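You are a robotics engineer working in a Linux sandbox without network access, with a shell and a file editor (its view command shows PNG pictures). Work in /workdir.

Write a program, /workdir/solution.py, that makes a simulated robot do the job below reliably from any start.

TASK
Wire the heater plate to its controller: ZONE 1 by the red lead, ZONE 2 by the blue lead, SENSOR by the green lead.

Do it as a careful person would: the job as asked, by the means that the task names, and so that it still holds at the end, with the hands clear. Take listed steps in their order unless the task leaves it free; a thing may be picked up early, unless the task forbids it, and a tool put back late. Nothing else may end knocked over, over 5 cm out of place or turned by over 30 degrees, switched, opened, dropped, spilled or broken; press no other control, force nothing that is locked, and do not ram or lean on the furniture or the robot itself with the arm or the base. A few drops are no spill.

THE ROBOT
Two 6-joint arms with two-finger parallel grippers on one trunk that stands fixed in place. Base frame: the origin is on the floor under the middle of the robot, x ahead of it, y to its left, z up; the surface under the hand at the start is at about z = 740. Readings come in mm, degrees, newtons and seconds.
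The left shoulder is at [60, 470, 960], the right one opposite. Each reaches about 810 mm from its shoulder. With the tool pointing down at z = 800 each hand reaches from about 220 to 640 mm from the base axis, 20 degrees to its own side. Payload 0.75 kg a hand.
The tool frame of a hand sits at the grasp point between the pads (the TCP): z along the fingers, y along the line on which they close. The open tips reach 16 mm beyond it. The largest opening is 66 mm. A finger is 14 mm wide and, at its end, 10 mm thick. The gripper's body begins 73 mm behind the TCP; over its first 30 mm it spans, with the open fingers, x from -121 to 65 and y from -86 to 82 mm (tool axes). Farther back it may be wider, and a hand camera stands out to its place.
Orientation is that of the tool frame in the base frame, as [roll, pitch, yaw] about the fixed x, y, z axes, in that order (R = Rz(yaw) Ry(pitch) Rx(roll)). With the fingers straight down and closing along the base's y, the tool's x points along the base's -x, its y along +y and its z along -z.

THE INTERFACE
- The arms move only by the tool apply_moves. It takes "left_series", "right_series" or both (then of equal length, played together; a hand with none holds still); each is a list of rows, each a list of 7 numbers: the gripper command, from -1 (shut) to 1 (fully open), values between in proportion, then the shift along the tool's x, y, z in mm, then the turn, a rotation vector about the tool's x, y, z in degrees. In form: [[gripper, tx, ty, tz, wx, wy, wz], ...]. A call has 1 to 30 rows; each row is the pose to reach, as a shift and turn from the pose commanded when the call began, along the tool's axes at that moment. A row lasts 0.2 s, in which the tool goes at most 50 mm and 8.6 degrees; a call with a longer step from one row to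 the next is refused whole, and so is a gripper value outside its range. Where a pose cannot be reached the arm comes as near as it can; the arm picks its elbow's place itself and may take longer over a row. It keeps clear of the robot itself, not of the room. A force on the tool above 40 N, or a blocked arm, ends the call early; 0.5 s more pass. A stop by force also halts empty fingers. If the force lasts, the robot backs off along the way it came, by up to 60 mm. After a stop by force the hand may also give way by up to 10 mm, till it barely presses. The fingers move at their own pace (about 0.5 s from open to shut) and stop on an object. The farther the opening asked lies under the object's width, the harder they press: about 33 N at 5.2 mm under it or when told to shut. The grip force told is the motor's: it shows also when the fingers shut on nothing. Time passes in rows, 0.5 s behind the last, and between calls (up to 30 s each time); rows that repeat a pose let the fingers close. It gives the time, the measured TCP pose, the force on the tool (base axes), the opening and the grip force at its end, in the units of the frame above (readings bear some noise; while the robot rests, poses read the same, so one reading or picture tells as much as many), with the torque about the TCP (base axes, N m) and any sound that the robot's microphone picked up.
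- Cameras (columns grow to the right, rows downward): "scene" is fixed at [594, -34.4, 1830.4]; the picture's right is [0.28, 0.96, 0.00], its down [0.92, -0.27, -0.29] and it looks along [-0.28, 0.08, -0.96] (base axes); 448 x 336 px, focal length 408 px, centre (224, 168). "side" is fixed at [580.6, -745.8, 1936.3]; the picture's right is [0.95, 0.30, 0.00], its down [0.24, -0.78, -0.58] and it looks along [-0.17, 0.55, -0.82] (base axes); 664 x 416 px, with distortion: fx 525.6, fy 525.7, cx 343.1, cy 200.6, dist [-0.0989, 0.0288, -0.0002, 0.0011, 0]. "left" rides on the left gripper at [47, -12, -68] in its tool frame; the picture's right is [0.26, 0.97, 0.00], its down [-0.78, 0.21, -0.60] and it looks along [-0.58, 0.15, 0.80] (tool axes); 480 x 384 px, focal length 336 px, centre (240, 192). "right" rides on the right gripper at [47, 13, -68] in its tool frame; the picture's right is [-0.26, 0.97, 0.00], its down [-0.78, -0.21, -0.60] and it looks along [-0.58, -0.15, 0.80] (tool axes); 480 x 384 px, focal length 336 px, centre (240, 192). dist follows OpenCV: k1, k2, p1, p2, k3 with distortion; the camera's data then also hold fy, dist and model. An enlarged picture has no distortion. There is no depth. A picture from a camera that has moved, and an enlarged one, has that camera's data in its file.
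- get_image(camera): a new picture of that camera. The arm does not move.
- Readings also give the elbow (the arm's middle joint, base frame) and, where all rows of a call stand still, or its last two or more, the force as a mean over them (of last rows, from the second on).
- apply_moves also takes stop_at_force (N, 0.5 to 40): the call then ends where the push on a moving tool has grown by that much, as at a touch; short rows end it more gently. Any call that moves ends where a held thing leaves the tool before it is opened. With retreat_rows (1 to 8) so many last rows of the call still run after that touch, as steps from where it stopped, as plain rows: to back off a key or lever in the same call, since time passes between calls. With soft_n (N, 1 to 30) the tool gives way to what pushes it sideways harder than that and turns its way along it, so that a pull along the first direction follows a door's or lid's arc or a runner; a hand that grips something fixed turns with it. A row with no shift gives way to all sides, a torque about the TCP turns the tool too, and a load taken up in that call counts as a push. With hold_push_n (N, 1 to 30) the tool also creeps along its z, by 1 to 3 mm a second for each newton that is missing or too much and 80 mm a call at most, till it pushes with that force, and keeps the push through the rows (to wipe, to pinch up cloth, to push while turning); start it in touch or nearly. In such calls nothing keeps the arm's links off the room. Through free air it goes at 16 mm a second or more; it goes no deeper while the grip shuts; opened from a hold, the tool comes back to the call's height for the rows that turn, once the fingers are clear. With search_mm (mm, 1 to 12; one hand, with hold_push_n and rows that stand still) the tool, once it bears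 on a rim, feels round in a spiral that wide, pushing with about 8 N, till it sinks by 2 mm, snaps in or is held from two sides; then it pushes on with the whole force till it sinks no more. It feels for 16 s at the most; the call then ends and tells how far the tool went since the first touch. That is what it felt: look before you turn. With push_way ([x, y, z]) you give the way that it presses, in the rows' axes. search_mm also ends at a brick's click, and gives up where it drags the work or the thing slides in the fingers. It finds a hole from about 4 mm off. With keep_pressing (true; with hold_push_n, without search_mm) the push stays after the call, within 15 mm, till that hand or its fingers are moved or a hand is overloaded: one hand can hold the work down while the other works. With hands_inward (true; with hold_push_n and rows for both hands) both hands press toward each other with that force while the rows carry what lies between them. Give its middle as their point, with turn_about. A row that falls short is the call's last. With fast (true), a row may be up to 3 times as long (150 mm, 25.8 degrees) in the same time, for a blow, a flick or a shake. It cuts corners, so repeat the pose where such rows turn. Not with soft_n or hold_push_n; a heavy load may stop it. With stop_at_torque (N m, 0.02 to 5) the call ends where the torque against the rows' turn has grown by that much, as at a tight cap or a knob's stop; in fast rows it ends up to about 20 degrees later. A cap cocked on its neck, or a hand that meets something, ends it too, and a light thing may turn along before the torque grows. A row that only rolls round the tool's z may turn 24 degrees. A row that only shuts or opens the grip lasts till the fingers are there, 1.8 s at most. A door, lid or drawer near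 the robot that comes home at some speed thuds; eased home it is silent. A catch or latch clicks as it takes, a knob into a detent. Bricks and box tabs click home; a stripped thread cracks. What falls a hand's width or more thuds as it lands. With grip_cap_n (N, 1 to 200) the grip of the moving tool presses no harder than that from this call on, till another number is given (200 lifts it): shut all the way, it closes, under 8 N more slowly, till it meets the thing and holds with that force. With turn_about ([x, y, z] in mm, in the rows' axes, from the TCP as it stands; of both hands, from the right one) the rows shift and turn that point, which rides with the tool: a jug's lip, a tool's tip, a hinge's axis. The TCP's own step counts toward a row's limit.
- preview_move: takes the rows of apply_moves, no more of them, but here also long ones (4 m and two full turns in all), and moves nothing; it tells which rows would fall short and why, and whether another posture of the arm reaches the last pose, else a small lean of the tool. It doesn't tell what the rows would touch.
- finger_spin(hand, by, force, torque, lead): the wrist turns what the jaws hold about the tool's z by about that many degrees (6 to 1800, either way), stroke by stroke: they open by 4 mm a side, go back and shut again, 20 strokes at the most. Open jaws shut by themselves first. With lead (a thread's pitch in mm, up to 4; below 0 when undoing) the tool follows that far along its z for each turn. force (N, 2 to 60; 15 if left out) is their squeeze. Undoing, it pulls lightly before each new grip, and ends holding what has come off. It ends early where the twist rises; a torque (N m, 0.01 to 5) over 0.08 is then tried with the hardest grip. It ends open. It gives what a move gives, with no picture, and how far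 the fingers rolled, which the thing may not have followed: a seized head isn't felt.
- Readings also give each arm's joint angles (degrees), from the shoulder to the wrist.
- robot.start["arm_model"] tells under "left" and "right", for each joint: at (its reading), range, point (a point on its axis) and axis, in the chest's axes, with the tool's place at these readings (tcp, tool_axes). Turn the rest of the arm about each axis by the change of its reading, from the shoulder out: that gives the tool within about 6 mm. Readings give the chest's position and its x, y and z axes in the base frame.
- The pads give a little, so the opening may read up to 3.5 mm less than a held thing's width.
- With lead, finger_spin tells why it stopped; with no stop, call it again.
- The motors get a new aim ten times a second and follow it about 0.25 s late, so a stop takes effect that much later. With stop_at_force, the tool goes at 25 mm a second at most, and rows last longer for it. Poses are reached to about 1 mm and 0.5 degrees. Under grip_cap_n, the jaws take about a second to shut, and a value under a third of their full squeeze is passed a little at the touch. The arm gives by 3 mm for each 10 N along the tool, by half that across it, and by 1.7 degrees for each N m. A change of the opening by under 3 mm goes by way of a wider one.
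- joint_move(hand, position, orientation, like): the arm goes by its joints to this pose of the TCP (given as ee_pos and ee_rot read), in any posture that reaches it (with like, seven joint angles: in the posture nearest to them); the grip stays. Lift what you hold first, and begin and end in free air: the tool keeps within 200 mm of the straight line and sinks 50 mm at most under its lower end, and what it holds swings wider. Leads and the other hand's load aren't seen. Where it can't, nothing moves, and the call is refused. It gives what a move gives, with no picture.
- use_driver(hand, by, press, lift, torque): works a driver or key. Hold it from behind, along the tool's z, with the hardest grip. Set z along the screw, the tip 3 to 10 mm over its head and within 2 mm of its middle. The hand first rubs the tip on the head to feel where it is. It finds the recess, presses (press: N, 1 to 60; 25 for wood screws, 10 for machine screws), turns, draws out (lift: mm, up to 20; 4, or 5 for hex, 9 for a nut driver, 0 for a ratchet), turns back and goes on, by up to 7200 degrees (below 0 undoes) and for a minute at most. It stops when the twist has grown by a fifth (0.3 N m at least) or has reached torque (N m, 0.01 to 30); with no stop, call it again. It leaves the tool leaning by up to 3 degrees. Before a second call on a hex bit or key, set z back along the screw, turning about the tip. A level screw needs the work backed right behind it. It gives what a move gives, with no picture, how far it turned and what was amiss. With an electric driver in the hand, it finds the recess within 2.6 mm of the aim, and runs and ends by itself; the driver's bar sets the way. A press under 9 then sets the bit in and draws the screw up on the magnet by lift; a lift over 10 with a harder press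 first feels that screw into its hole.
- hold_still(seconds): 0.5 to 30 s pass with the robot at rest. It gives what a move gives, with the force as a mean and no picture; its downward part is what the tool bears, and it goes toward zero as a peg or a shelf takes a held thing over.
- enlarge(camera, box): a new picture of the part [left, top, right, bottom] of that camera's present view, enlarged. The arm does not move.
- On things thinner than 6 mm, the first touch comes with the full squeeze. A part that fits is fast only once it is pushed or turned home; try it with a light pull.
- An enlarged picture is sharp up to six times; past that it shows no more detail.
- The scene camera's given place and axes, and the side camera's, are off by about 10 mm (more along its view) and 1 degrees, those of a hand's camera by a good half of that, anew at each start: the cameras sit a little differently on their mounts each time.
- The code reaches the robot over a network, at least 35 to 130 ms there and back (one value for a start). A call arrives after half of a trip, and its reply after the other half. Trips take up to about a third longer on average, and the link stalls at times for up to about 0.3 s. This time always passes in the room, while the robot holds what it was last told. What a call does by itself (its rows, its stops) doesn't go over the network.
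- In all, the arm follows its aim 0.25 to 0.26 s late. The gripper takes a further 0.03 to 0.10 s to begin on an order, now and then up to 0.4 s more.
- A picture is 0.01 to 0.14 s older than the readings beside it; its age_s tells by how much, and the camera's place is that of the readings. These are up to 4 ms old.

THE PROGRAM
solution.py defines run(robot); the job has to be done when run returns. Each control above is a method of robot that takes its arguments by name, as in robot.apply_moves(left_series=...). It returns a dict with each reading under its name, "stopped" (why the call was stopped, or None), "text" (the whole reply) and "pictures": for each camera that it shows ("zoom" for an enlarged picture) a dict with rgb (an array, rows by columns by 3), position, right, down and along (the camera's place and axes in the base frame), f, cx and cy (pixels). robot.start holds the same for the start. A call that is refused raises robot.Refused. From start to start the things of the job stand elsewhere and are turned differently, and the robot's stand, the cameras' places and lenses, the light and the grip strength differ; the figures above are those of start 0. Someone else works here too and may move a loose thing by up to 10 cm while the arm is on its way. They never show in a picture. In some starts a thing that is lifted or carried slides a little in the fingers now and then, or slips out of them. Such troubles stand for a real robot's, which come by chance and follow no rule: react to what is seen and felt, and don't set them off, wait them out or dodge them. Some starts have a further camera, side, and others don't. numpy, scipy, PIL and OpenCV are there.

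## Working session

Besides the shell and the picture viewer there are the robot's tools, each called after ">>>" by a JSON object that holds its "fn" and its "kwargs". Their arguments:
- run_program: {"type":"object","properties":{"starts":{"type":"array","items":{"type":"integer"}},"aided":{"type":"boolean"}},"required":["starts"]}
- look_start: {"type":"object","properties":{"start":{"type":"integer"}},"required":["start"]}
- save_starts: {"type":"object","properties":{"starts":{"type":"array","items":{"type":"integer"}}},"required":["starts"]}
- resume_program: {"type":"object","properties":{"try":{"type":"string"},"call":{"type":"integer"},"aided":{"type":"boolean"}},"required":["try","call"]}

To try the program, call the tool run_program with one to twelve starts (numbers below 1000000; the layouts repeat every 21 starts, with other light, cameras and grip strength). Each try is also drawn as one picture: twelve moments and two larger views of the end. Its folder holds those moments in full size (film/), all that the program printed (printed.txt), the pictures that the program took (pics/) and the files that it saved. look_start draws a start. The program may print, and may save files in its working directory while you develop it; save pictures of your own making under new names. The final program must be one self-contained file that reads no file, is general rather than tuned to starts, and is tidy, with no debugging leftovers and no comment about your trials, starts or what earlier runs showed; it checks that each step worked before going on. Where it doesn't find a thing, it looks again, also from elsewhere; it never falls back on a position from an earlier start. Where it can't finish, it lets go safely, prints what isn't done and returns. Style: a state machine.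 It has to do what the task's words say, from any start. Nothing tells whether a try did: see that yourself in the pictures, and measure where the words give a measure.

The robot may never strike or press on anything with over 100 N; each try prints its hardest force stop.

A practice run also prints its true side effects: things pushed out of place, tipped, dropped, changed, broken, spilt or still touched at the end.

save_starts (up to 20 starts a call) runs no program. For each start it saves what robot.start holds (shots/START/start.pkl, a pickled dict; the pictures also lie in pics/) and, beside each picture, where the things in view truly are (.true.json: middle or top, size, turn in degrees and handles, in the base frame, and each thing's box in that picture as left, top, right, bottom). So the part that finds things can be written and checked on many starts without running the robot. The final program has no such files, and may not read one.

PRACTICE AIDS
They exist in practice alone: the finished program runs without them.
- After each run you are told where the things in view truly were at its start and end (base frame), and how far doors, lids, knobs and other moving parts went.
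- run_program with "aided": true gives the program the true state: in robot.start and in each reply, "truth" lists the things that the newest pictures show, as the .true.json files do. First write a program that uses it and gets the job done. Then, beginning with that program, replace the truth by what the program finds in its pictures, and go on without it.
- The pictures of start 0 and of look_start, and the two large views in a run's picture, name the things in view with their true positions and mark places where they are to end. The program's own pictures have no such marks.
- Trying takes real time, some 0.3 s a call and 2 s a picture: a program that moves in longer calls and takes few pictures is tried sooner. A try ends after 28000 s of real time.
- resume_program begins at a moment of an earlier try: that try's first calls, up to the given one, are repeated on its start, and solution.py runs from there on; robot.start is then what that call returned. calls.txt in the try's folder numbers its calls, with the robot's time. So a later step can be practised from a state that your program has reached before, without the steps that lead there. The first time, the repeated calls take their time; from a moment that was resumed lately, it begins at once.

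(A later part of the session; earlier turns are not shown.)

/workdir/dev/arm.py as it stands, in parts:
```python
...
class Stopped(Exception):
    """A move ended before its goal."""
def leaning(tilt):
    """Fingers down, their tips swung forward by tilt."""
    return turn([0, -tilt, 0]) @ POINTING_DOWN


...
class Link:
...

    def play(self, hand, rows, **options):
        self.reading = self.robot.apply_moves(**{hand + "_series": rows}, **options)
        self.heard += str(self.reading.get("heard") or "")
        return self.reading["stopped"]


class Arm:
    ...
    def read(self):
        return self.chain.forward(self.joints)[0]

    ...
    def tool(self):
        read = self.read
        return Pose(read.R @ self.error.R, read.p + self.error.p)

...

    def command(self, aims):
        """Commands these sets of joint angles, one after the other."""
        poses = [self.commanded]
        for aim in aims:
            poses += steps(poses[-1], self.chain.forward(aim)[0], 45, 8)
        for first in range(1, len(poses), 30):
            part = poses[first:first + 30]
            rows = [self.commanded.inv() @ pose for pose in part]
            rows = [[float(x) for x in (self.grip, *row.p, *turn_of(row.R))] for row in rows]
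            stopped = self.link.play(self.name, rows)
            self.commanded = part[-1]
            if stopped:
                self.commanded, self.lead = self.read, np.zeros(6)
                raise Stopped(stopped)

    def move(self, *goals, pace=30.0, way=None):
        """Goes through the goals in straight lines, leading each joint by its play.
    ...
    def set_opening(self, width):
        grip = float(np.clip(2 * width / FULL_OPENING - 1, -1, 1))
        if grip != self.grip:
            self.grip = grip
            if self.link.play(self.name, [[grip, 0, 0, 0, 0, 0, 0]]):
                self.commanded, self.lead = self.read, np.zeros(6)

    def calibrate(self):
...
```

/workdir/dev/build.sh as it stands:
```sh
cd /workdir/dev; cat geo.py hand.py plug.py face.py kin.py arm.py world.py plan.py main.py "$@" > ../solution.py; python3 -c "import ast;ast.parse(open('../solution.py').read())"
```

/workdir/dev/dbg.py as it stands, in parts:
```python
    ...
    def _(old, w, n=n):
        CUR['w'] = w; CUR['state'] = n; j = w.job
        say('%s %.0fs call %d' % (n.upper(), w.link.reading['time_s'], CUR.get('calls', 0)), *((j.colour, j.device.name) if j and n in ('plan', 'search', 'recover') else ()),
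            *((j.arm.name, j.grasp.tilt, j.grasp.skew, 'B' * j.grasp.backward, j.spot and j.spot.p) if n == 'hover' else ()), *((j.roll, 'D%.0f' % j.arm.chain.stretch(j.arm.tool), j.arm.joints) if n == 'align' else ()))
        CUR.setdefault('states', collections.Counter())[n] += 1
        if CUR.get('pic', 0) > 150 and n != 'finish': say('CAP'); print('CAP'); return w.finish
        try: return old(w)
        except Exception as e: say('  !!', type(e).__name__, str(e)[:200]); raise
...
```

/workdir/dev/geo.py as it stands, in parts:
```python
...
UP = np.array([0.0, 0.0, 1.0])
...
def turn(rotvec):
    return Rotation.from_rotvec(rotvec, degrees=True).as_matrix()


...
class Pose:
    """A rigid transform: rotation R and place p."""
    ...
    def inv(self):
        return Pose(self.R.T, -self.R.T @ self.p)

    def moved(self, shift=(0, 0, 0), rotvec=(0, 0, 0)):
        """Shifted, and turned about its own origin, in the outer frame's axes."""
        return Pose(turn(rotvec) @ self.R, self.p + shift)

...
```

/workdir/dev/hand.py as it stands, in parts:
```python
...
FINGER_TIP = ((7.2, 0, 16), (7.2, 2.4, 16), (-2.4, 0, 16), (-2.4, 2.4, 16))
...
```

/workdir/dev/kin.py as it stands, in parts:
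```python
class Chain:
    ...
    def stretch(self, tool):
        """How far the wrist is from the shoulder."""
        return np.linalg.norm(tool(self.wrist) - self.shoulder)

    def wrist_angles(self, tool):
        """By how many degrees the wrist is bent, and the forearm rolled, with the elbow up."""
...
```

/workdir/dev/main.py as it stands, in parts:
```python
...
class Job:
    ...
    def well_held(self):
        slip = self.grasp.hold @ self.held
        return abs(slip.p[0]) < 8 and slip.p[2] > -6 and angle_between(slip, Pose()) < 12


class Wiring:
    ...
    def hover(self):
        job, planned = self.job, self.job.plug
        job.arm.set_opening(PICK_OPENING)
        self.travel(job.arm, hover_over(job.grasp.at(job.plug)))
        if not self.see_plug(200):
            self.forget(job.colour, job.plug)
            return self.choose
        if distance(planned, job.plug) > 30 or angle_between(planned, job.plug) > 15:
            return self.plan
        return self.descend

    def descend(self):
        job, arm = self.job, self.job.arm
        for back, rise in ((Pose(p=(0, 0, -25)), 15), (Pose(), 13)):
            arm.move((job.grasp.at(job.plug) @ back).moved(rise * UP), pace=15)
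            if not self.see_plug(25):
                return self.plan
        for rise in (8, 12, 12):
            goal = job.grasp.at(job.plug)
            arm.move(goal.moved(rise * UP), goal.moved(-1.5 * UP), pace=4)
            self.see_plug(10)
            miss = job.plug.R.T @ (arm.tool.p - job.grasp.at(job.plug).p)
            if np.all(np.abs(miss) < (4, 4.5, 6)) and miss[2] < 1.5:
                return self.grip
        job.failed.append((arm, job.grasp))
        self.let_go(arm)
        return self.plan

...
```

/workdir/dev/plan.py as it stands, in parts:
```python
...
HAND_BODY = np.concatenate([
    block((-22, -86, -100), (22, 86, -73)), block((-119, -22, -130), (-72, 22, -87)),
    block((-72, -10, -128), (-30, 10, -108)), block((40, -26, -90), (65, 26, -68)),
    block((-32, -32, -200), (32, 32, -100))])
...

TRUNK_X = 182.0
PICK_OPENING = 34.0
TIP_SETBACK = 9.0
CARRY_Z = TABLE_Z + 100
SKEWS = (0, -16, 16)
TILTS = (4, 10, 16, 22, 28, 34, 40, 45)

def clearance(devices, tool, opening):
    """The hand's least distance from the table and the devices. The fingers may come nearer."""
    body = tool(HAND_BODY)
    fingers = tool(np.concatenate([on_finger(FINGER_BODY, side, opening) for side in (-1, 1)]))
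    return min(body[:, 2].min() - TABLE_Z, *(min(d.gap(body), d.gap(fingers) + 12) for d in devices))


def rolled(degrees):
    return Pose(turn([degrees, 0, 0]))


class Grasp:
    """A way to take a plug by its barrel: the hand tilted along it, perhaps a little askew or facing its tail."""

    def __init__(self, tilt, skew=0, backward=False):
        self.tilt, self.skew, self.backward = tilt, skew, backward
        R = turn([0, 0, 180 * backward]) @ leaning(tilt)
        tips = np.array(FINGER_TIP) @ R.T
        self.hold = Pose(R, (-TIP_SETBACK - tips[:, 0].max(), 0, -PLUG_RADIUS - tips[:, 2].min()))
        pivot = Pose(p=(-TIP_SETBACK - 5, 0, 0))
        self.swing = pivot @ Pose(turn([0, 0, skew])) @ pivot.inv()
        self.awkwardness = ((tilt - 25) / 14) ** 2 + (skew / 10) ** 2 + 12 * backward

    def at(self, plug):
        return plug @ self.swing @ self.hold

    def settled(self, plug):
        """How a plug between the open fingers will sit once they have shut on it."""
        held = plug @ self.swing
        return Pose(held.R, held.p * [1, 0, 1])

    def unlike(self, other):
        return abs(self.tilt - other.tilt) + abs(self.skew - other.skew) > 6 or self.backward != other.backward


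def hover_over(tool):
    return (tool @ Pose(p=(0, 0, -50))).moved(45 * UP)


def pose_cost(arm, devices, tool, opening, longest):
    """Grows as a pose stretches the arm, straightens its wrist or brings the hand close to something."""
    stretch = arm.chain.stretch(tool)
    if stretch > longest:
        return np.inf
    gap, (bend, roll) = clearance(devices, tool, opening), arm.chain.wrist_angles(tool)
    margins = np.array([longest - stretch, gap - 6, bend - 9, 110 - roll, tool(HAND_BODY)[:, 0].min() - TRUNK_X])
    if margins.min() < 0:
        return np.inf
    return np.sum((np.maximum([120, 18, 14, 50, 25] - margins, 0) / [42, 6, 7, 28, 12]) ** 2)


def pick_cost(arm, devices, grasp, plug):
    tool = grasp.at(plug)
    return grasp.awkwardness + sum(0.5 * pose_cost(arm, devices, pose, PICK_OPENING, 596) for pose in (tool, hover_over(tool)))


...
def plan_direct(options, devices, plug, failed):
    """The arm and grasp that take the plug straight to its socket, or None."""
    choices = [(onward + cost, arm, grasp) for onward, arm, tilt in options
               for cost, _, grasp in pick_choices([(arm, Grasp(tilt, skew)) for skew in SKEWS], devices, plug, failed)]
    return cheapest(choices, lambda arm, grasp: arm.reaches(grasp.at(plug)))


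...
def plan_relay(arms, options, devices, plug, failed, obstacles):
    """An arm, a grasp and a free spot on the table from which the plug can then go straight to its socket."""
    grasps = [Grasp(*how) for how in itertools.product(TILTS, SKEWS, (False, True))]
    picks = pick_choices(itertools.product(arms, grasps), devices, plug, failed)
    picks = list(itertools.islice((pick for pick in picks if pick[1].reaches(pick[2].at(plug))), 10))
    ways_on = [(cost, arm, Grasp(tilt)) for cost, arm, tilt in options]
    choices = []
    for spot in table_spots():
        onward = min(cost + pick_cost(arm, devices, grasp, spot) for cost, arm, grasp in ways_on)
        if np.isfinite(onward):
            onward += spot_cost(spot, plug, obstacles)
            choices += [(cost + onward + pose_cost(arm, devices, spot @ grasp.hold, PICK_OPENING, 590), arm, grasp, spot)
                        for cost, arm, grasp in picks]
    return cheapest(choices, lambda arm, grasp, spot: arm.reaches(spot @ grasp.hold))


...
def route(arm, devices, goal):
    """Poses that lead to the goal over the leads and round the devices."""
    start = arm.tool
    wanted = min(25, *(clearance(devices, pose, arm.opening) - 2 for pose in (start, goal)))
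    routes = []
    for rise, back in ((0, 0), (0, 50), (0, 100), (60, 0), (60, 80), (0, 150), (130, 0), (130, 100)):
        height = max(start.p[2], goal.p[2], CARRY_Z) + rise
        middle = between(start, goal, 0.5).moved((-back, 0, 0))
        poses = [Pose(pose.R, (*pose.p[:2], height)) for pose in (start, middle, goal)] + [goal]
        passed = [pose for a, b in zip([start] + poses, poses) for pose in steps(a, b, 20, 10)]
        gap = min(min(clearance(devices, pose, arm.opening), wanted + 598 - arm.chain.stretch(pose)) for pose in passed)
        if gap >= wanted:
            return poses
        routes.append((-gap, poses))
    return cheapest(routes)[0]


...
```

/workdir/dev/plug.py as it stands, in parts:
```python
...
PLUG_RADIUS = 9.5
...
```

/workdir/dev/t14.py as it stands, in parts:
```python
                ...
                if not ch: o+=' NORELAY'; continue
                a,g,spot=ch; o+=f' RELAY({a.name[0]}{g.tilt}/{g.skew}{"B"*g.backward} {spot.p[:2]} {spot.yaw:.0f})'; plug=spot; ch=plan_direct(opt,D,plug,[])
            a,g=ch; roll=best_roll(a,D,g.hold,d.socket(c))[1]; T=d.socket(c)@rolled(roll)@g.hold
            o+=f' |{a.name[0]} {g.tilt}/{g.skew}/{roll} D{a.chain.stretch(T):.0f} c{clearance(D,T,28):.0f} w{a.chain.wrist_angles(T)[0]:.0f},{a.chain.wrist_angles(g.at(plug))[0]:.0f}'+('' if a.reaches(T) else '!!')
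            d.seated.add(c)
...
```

```bash
cd /workdir/runs; cat 014*/log.txt | cut -c1-170
```

```text
CALIBRATE 0s call 0
  mount [ 54.  -12.4 -73.6] [ 0.3  0.3 -0.5] 0.97
  mount [ 47.7   9.6 -68.5] [ 0.1 -0.2  0.1] 0.97
SURVEY 10s call 2
  #0 face True 202/208 [557.1 222.3 784.5] 5.9 err [-0.  -0.4  2.2] [-2.  -0.5  1.6]
  #1 face True 211/216 [476.9 -61.3 784.5] 0.5 err [-0.1  0.1  3.9] [ 0.7 -0.6 -0.6]
  #2 loose {'r': [(484, -312, -48)], 'b': [(381, -243, -51)], 'g': [(293, -211, -50)]}
  #3 loose {'r': [(487, -301, -48)], 'b': [(381, -243, -51)], 'g': [(297, -196, -51)]}
  mount [ 47.7   9.7 -68.4] [ 0.  -0.1  0. ] 0.96
  #4 loose {'r': [(487, -301, -48), (463, 258, 51)], 'b': [(381, -243, -51)], 'g': [(297, -196, -51), (295, 358, 50)]}
  #5 loose {'r': [(487, -301, -48), (463, 258, 51)], 'b': [(381, -243, -51), (394, 326, 49)], 'g': [(297, -196, -51), (300, 357, 49)]}
  mount [ 53.9 -12.4 -73.7] [-0.   0.1 -0. ] 1.0
===== 28 0
HOVER 40s call 16 left 28 0  None
  #6 plug False [383.6 314.2 749.5] y49.2 t0.0 miss [-24.2  -2.3  90. ] T[377. 323. 749.] y50 t0
  #7 plug True [376.1 320.4 748.1] y47.4 t-0.1 miss [ 3.3 -8.1 13.7] T[381. 320. 749.] y46 t0
  #8 plug True [377.5 321.6 748.1] y48.0 t-0.2 miss [-3.4 -5.7  1.7] T[381. 320. 749.] y46 t0
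  F [-10.3, 6.7, 13.0]
  width 17.3
  #9 held True 17.3 [ 2.9  0.3 -1.8] [-0.   0.5 -0.9] q0.61 T[381. 319. 782.] y45 t0
===== 28 3
HOVER 57s call 29 left 28 0  None
  #10 plug False [377.5 321.6 748.1] y48.0 t-0.2 miss [-23.1   3.5  87.2] T[386. 315. 749.] y45 t0
  #11 plug True [381.3 315.4 748.2] y46.7 t-0.0 miss [ 2.3  2.5 14. ] T[386. 315. 749.] y45 t0
  #12 plug True [381.9 316.2 748.5] y46.9 t-0.6 miss [-1.8 -1.   2.1] T[386. 315. 749.] y45 t0
  F [-6.9, 5.9, 6.1]
  width 17.4
  #13 held True 17.4 [ 2.4  0.4 -2.4] [ 0.  -0.9 -0.7] q0.61 T[383. 318. 784.] y44 t1
===== 28 5
HOVER 71s call 42 left 28 0  None
  #14 plug False [381.9 316.2 748.5] y46.9 t-0.6 miss [-23.5   3.3  87.5] T[389. 316. 749.] y45 t0
  #15 plug True [384.4 316.1 748.4] y46.6 t0.1 miss [-0.7 -1.  14.1] T[389. 316. 749.] y45 t0
  #16 plug True [384.5 317.1 748. ] y46.9 t-0.4 miss [-2.6 -1.1  4.4] T[389. 316. 749.] y45 t0
  F [-7.1, 5.0, 6.0]
  width 17.7
  #17 held True 17.7 [ 2.9  0.3 -4.6] [ 0.  -0.1 -0.9] q0.57 T[388. 316. 785.] y44 t0
===== 28 7
HOVER 84s call 55 left 28 0  None
  #18 plug False [384.5 317.1 748. ] y46.9 t-0.4 miss [-23.6   3.9  86.5] T[389. 315. 749.] y43 t0
  #19 plug True [384.7 315.6 748.1] y44.5 t0.2 miss [ 1.8 -3.9 14.4] T[389. 315. 749.] y43 t0
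  #20 plug True [385.  316.1 748.3] y44.9 t-0.4 miss [-1.7 -0.9  6.7] T[389. 315. 749.] y43 t0
  F [-6.5, 5.7, 6.1]
  width 17.6
  #21 held True 17.6 [ 2.3  0.5 -7.1] [-0.   0.1 -0.5] q0.66 T[388. 316. 784.] y43 t0
===== 16 0
HOVER 97s call 68 left 16 0  None
  #22 plug False [385.  316.1 748.3] y44.9 t-0.4 miss [-13.1  -0.1  93. ] T[389. 315. 749.] y43 t0
  #23 plug True [387.  314.6 749.6] y44.5 t-0.5 miss [-0.6  2.9 11.6] T[389. 315. 749.] y43 t0
  #24 plug True [387.1 314.4 749.5] y44.1 t0.3 miss [ 2.  -2.3  1.5] T[389. 315. 749.] y43 t0
  F [-7.5, 3.4, 13.5]
  width 17.7
  #25 held True 17.5 [-2.1  0.3 -0.9] [-0.  -0.9  0.2] q0.52 T[389. 314. 781.] y44 t0
===== 16 3
HOVER 110s call 81 left 16 0  None
  #26 plug False [387.1 314.4 749.5] y44.1 t0.3 miss [-13.6   1.9  91.7] T[389. 313. 749.] y43 t0
  #27 plug True [386.7 313.  749.1] y44.2 t1.0 miss [ 3.1 -2.2 15.2] T[389. 313. 749.] y43 t0
  #28 plug True [387.2 312.6 749.9] y44.4 t0.4 miss [-2.3  2.7  1.3] T[389. 313. 749.] y43 t0
  F [-0.5, 0.4, 8.3]
  width 17.6
  #29 held True 17.5 [ 2.3  0.4 -1.7] [0.  0.2 0.5] q0.53 T[388. 312. 785.] y44 t0
===== 16 5
HOVER 124s call 94 left 16 0  None
  #30 plug False [387.2 312.6 749.9] y44.4 t0.4 miss [-12.4   1.9  90.4] T[384. 316. 749.] y44 t0
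  #31 plug True [382.5 315.8 749.5] y44.6 t1.0 miss [ 1.9 -6.  13.8] T[384. 316. 749.] y44 t0
  #32 plug True [382.5 315.3 749.7] y44.7 t0.5 miss [-1.5 -0.6  4.2] T[384. 316. 749.] y44 t0
  F [1.2, -1.5, 4.9]
  width 17.2
  #33 held True 17.2 [ 2.   0.3 -4.5] [-0.   0.1 -0.1] q0.57 T[385. 314. 786.] y43 t0
===== 4 0
HOVER 137s call 107 left 4 0  None
  #34 plug True [383.7 316.9 747.2] y45.1 t-0.3 miss [-5.4  0.5 96.5] T[384. 317. 749.] y44 t0
  #35 plug True [384.1 317.1 750.8] y45.2 t-0.2 miss [0.3 1.  9.8] T[384. 317. 749.] y44 t0
  #36 plug True [384.1 317.3 750.4] y44.9 t-0.3 miss [-0.8 -2.9  1.3] T[384. 317. 749.] y44 t0
  F [-9.3, 4.4, 13.3]
  width 27.7
  heard None stopped in row 1 (left hand): the force on the tool passed its limit at 40 N (the readings
  #37 held True 17.5 [ 0.7  0.3 -1.2] [0.  0.2 0.1] q0.59 T[384. 316. 783.] y44 t0
===== 4 3
HOVER 150s call 120 left 4 0  None
  #38 plug True [382.6 317.  746.8] y45.0 t-0.1 miss [-1.3  1.6 93.2] T[383. 318. 749.] y44 t0
  #39 plug True [383.6 317.2 750. ] y45.3 t0.4 miss [ 0.9  0.7 12.7] T[383. 318. 749.] y44 t0
  #40 plug True [383.5 318.2 749.7] y45.2 t1.2 miss [-2.  -4.6  4.2] T[383. 318. 749.] y44 t0
  F [-6.9, 3.5, 5.1]
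  width 17.5
  #41 held True 17.5 [ 1.7  0.1 -3.6] [-0.   1.  -0.7] q0.62 T[385. 315. 784.] y44 t0
===== 4 5
HOVER 163s call 133 left 4 0  None
  #42 plug True [384.2 317.7 746.8] y45.2 t0.1 miss [-2.9  2.4 93.4] T[385. 319. 749.] y44 t0
  #43 plug True [384.7 318.5 749.9] y45.6 t0.2 miss [-2.6 -0.5 13.6] T[385. 319. 749.] y44 t0
  #44 plug True [384.9 318.3 750.3] y45.3 t0.2 miss [ 2.2 -3.5  4.4] T[385. 319. 749.] y44 t0
  F [-8.4, 3.8, 5.0]
  width 17.3
  #45 held True 17.3 [-2.8  0.6 -4.7] [-0.  -0.4  0.8] q0.70 T[385. 316. 784.] y45 t0
===== 34 3
HOVER 176s call 146 left 34 0  None
  #46 plug False [384.9 318.3 750.3] y45.3 t0.2 miss [-26.2   3.9  83.9] T[385. 319. 749.] y45 t0
  #47 plug True [379.  320.  747.7] y46.9 t-0.2 miss [ 2.2 -9.  16.7] T[385. 319. 749.] y45 t0
  #48 plug True [380.7 321.2 747.7] y47.5 t-0.6 miss [-2.7 -0.2  2.4] T[385. 319. 749.] y45 t0
  F [-5.8, 6.0, 4.8]
  width 17.5
  #49 held True 17.5 [ 3.6  0.7 -2.5] [-0.  -0.2  0.2] q0.52 T[382. 321. 785.] y45 t0
```

```bash
cd /workdir/dev; python3 - <<'EOF'
s=open('plan.py').read()
a=s.index('class Grasp'); b=s.index('def pose_cost')
s=s[:a]+'''class Grasp:
    """A way to take a plug by its barrel: the hand tilted along it, perhaps askew, rolled or facing its tail."""

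    def __init__(self, tilt, skew=0, roll=0, backward=False):
        self.tilt, self.angles = tilt, np.array([tilt, skew, roll, 180 * backward])
        R = turn([0, 0, 180 * backward]) @ leaning(tilt)
        tips = np.array(FINGER_TIP) @ R.T
        rise = max(TIP_RISE, 1 + PICK_OPENING / 2 * abs(np.sin(np.radians(roll))))
        self.hold = Pose(R, (-TIP_SETBACK - tips[:, 0].max(), 0, rise - PLUG_RADIUS - tips[:, 2].min()))
        pivot = Pose(p=(-TIP_SETBACK - 5, 0, 0))
        self.swing = pivot @ Pose(turn([0, 0, skew])) @ pivot.inv() @ rolled(roll)
        self.awkwardness = ((tilt - 25) / 14) ** 2 + (skew / 10) ** 2 + (roll / 6) ** 2 + 14 * backward

    def at(self, plug):
        return plug @ self.swing @ self.hold

    def settled(self, plug):
        """How a plug between the open fingers will sit once they have shut on it."""
        held = plug @ self.swing
        return Pose(held.R, held.p * [1, 0, 1])

    def unlike(self, other):
        return np.abs(self.angles - other.angles).sum() > 6


'''+s[b:]
s=s.replace("for pose in (tool, hover_over(tool)))","for pose in (tool, tool @ HOVER))")
s=s.replace("SKEWS = (0, -16, 16)\n","SKEWS_AND_ROLLS = ((0, 0), (-16, 0), (16, 0), (0, -12), (0, 12))\n")
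s=s.replace("[(arm, Grasp(tilt, skew)) for skew in SKEWS]","[(arm, Grasp(tilt, *how)) for how in SKEWS_AND_ROLLS]")
s=s.replace("[Grasp(*how) for how in itertools.product(TILTS, SKEWS, (False, True))]","[Grasp(tilt, *how, backward) for tilt, how, backward in itertools.product(TILTS, SKEWS_AND_ROLLS, (False, True))]")
s=s.replace("TIP_SETBACK = 9.0\n","TIP_SETBACK = 9.0\nTIP_RISE = 2.0\nHOVER = Pose(p=(25, 0, -100))\n")
s=s.replace("TRUNK_X = 182.0\n","")
s=s.replace('''    margins = np.array([longest - stretch, gap - 6, bend - 9, 110 - roll, tool(HAND_BODY)[:, 0].min() - TRUNK_X])
''','''    margins = np.array([longest - stretch, stretch - 185, gap - 6, bend - 9, 110 - roll, stand_clearance(tool)])
''').replace("[120, 18, 14, 50, 25] - margins, 0) / [42, 6, 7, 28, 12]","[120, 40, 18, 14, 50, 25] - margins, 0) / [42, 25, 6, 7, 28, 12]")
s=s.replace('''def rolled(degrees):''','''def stand_clearance(tool):
    """The hand's distance from the robot's trunk and from the beam that bears its arms."""
    x, _, z = tool(HAND_BODY).T
    return np.minimum(x - 125, np.maximum(x - 182, z - 865)).min()


def rolled(degrees):''')
s=s.replace('''        gap = min(min(clearance(devices, pose, arm.opening), wanted + 598 - arm.chain.stretch(pose)) for pose in passed)
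        if gap >= wanted:
''','''        gap = min(min(clearance(devices, pose, arm.opening) - wanted, 598 - arm.chain.stretch(pose),
                      stand_clearance(pose) + 10, arm.chain.wrist_angles(pose)[0] - 7) for pose in passed)
        if gap >= 0:
''')
open('plan.py','w').write(s)
s=open('main.py').read()
s=s.replace("hover_over(job.grasp.at(job.plug))","job.grasp.at(job.plug) @ HOVER")
s=s.replace("((Pose(p=(0, 0, -25)), 15), (Pose(), 13))","((Pose(p=(0, 0, -25)), 12), (Pose(), 13))")
s=s.replace("arm.move(goal.moved(rise * UP), goal.moved(-1.5 * UP), pace=4)","arm.move(goal.moved(rise * UP), goal, pace=4)")
s=s.replace("if np.all(np.abs(miss) < (4, 4.5, 6)) and miss[2] < 1.5:","if np.all(np.abs(miss) < (4, 4.5, 3)):")
s=s.replace("slip.p[2] > -6","slip.p[2] > -5.5")
open('main.py','w').write(s)
s=open('arm.py').read()
s=s.replace('''            stopped = self.link.play(self.name, rows)
            self.commanded = part[-1]
            if stopped:
                self.commanded, self.lead = self.read, np.zeros(6)
                raise Stopped(stopped)
''','''            self.play(rows)
            self.commanded = part[-1]
''')
s=s.replace('''            if self.link.play(self.name, [[grip, 0, 0, 0, 0, 0, 0]]):
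                self.commanded, self.lead = self.read, np.zeros(6)
''','''            self.play([[grip, 0, 0, 0, 0, 0, 0]])
''')
s=s.replace('''    def command(self, aims):''','''    def play(self, rows):
        stopped = self.link.play(self.name, rows)
        if stopped:
            self.commanded, self.lead = self.read, np.zeros(6)
            raise Stopped(stopped)

    def command(self, aims):''')
s=s.replace('''    def play(self, hand, rows, **options):
        self.reading = self.robot.apply_moves(**{hand + "_series": rows}, **options)''','''    def play(self, hand, rows):
        self.reading = self.robot.apply_moves(**{hand + "_series": rows})''')
open('arm.py','w').write(s)
s=open('dbg.py').read()
s=s.replace("j.grasp.tilt, j.grasp.skew, 'B' * j.grasp.backward,","j.grasp.angles,")
open('dbg.py','w').write(s)
s=open('t14.py').read()
s=s.replace('{g.tilt}/{g.skew}{"B"*g.backward} {spot','{g.angles} {spot').replace("{g.tilt}/{g.skew}/{roll} D{a.chain.stretch(T):.0f} c{clearance(D,T,28):.0f} w{a.chain.wrist_angles(T)[0]:.0f},{a.chain.wrist_angles(g.at(plug))[0]:.0f}","{g.angles[:3]} D{a.chain.stretch(T):.0f}")
open('t14.py','w').write(s)
EOF
python3 t14.py | sed 's/  */ /g'; sh build.sh dbg.py
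```

```text
 0 |l [ 22 0 -12] D424 |r [28 0 0] D488 |l [28 0 0] D460 |r [28 0 0] D543 |l [34 0 0] D466 |r [28 0 0] D514 1s
 1 RELAY(l[ 4 0 -12 0] [440. 320.] 35) |l [28 0 0] D462 |r [22 0 0] D473 |l [34 0 0] D480 |r [28 0 0] D515 |l [22 0 12] D520 |r [16 0 0] D514 3s
 2 |l [22 0 0] D448 |r [22 0 0] D462 |l [28 0 0] D467 |r [34 0 0] D497 |l [22 0 12] D492 |r [22 0 0] D489 1s
 3 |l [40 0 0] D385 |r [28 0 0] D490 |l [28 0 0] D442 |r [40 0 0] D516 |l [16 0 12] D481 |r [22 0 0] D522 1s
 4 |l [ 34 -16 0] D393 |r [34 0 0] D480 |l [ 34 -16 0] D441 |r [34 0 0] D515 |l [22 0 0] D478 |r [22 0 0] D515 1s
 5 |l [22 0 0] D430 |r [22 0 0] D505 |l [28 0 0] D462 RELAY(r[22 0 0 0] [ 400. -120.] -35) |l [40 0 0] D564 |l [22 0 0] D487 |r [ 22 0 -12] D564 1s
 6 |l [22 0 0] D425 |r [28 16 0] D486 |l [28 0 0] D401 |r [40 0 0] D533 |l [22 0 0] D412 |r [22 0 0] D512 1s
 7 |l [22 0 0] D442 |r [16 0 12] D478 |l [22 0 0] D440 |r [22 0 0] D513 |l [22 0 0] D447 |r [28 0 0] D472 1s
 8 |l [28 0 0] D476 |r [28 16 0] D433 |l [34 0 0] D528 |r [28 0 0] D477 |l [34 0 0] D569 |r [28 0 0] D458 1s
 9 |l [ 40 -16 0] D442 RELAY(r[ 4 0 12 0] [ 360. -320.] -35) |r [22 0 0] D412 |l [28 0 0] D477 |r [28 0 0] D475 |l [16 0 12] D530 |r [16 0 0] D472 2s
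10 |l [34 0 0] D420 |r [28 0 0] D457 |l [28 0 0] D461 |r [28 0 0] D501 |l [22 0 12] D502 |r [22 0 0] D482 1s
11 |l [28 0 0] D419 |r [28 0 0] D528 |l [28 0 0] D458 |r [40 0 0] D571 |l [28 0 0] D470 |r [28 0 0] D551 1s
12 |l [ 22 -16 0] D425 |r [22 0 12] D524 |l [ 28 -16 0] D452 RELAY(r[28 16 0 0] [ 400. -120.] -35) |l [40 0 0] D562 |l [28 0 0] D465 |r [28 0 0] D574 2s
13 |l [22 0 0] D434 |r [28 0 0] D495 |l [22 0 0] D469 |r [22 0 0] D528 |l [22 0 0] D478 |r [16 0 0] D542 1s
14 |l [22 0 0] D432 |r [28 0 0] D529 |l [22 0 0] D434 RELAY(r[22 0 0 0] [ 400. -120.] -35) |l [40 0 0] D576 |l [22 0 0] D445 |r [ 16 0 -12] D562 2s
15 |l [ 34 -16 0] D438 |r [34 16 0] D498 |l [28 0 0] D462 |r [40 0 0] D551 |l [28 0 0] D473 |r [28 0 0] D524 1s
16 |l [28 0 0] D483 |r [22 0 0] D442 |l [ 34 -16 0] D497 |r [28 0 0] D465 |l [34 0 0] D528 |r [22 0 0] D459 1s
17 |l [22 0 0] D443 |r [28 16 0] D465 |l [22 0 0] D461 |r [34 0 0] D500 |l [28 0 0] D478 |r [22 0 0] D490 1s
18 |l [28 0 0] D470 |r [22 0 0] D477 |l [28 0 0] D477 |r [34 0 0] D508 |l [22 0 0] D507 |r [ 16 0 -12] D517 1s
19 |l [22 0 0] D417 |r [22 0 0] D472 |l [22 0 0] D445 |r [28 0 0] D558 |l [22 0 12] D466 RELAY(r[ 4 16 0 0] [ 360. -200.] -35) |r [28 0 0] D501 6s
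20 |l [28 0 0] D455 |r [28 0 0] D465 |l [34 0 0] D465 |r [28 0 0] D517 |l [22 0 12] D519 |r [ 22 0 -12] D489 1s
```

>>> {"fn": "run_program", "kwargs": {"starts": [2,0], "aided": true}}

```text
start 2: the program ran to its end; ended at 321 s after 251 calls; force stops 0; side effects: none; picture: runs/015_start2/film.png
truly, at the start (base frame, mm): red lead middle [427.0, -19.0, 744.0]; red plug middle [454.0, 255.0, 749.0], turned -37.0 degrees; red plug middle [479.0, -290.0, 749.0], turned -137.0 degrees; blue lead middle [337.0, 50.0, 744.0]; blue plug middle [377.0, 323.0, 749.0], turned -40.0 degrees; blue plug middle [377.0, -223.0, 749.0], turned -140.0 degrees; green lead middle [248.0, 80.0, 744.0]; green plug middle [285.0, 353.0, 749.0], turned -40.0 degrees; green plug middle [290.0, -192.0, 749.0], turned -139.0 degrees; heat controller middle [634.0, 228.0, 805.0], turned -85.0 degrees; heater plate middle [583.0, -44.0, 781.0], turned -86.0 degrees
truly, at the end (base frame, mm): red lead middle [395.0, 84.0, 761.0]; red plug middle [538.0, 282.0, 785.0], turned -85.0 degrees; red plug middle [461.0, -114.0, 785.0], turned -86.0 degrees; blue lead middle [356.0, 123.0, 762.0]; blue plug middle [543.0, 221.0, 785.0], turned -85.0 degrees; blue plug middle [452.0, 10.0, 784.0], turned -85.0 degrees; green lead middle [361.0, 66.0, 767.0]; green plug middle [548.0, 159.0, 785.0], turned -85.0 degrees; green plug middle [457.0, -52.0, 785.0], turned -86.0 degrees; heat controller middle [634.0, 228.0, 805.0], turned -85.0 degrees
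pics 79 {'search': 1, 'hover': 12, 'grip': 8, 'push': 6, 'recover': 3, 'inspect': 1}

start 0: the program ran to its end; ended at 294 s after 227 calls; force stops 0; side effects: none; picture: runs/015_start0/film.png
truly, at the start (base frame, mm): red lead middle [464.0, 121.0, 744.0]; red plug middle [530.0, 389.0, 749.0], turned -46.0 degrees; red plug middle [475.0, -154.0, 749.0], turned -146.0 degrees; blue lead middle [299.0, 73.0, 744.0]; blue plug middle [342.0, 346.0, 749.0], turned -41.0 degrees; blue plug middle [335.0, -200.0, 749.0], turned -141.0 degrees; green lead middle [353.0, -79.0, 748.0]; green plug middle [435.0, 186.0, 749.0], turned -48.0 degrees; green plug middle [358.0, -354.0, 749.0], turned -148.0 degrees; heat controller middle [583.0, 199.0, 805.0], turned -78.0 degrees
truly, at the end (base frame, mm): red lead middle [414.0, 24.0, 766.0]; red plug middle [481.0, 239.0, 786.0], turned -77.0 degrees; red plug middle [560.0, -152.0, 785.0], turned -93.0 degrees; blue lead middle [415.0, 69.0, 792.0]; blue plug middle [494.0, 179.0, 786.0], turned -77.0 degrees; blue plug middle [565.0, -29.0, 785.0], turned -92.0 degrees; green lead middle [395.0, -18.0, 764.0]; green plug middle [507.0, 119.0, 785.0], turned -79.0 degrees; green plug middle [563.0, -91.0, 785.0], turned -92.0 degrees; heat controller middle [583.0, 199.0, 805.0], turned -78.0 degrees
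pics 72 {'search': 1, 'hover': 9, 'grip': 6, 'push': 7, 'inspect': 1}
```

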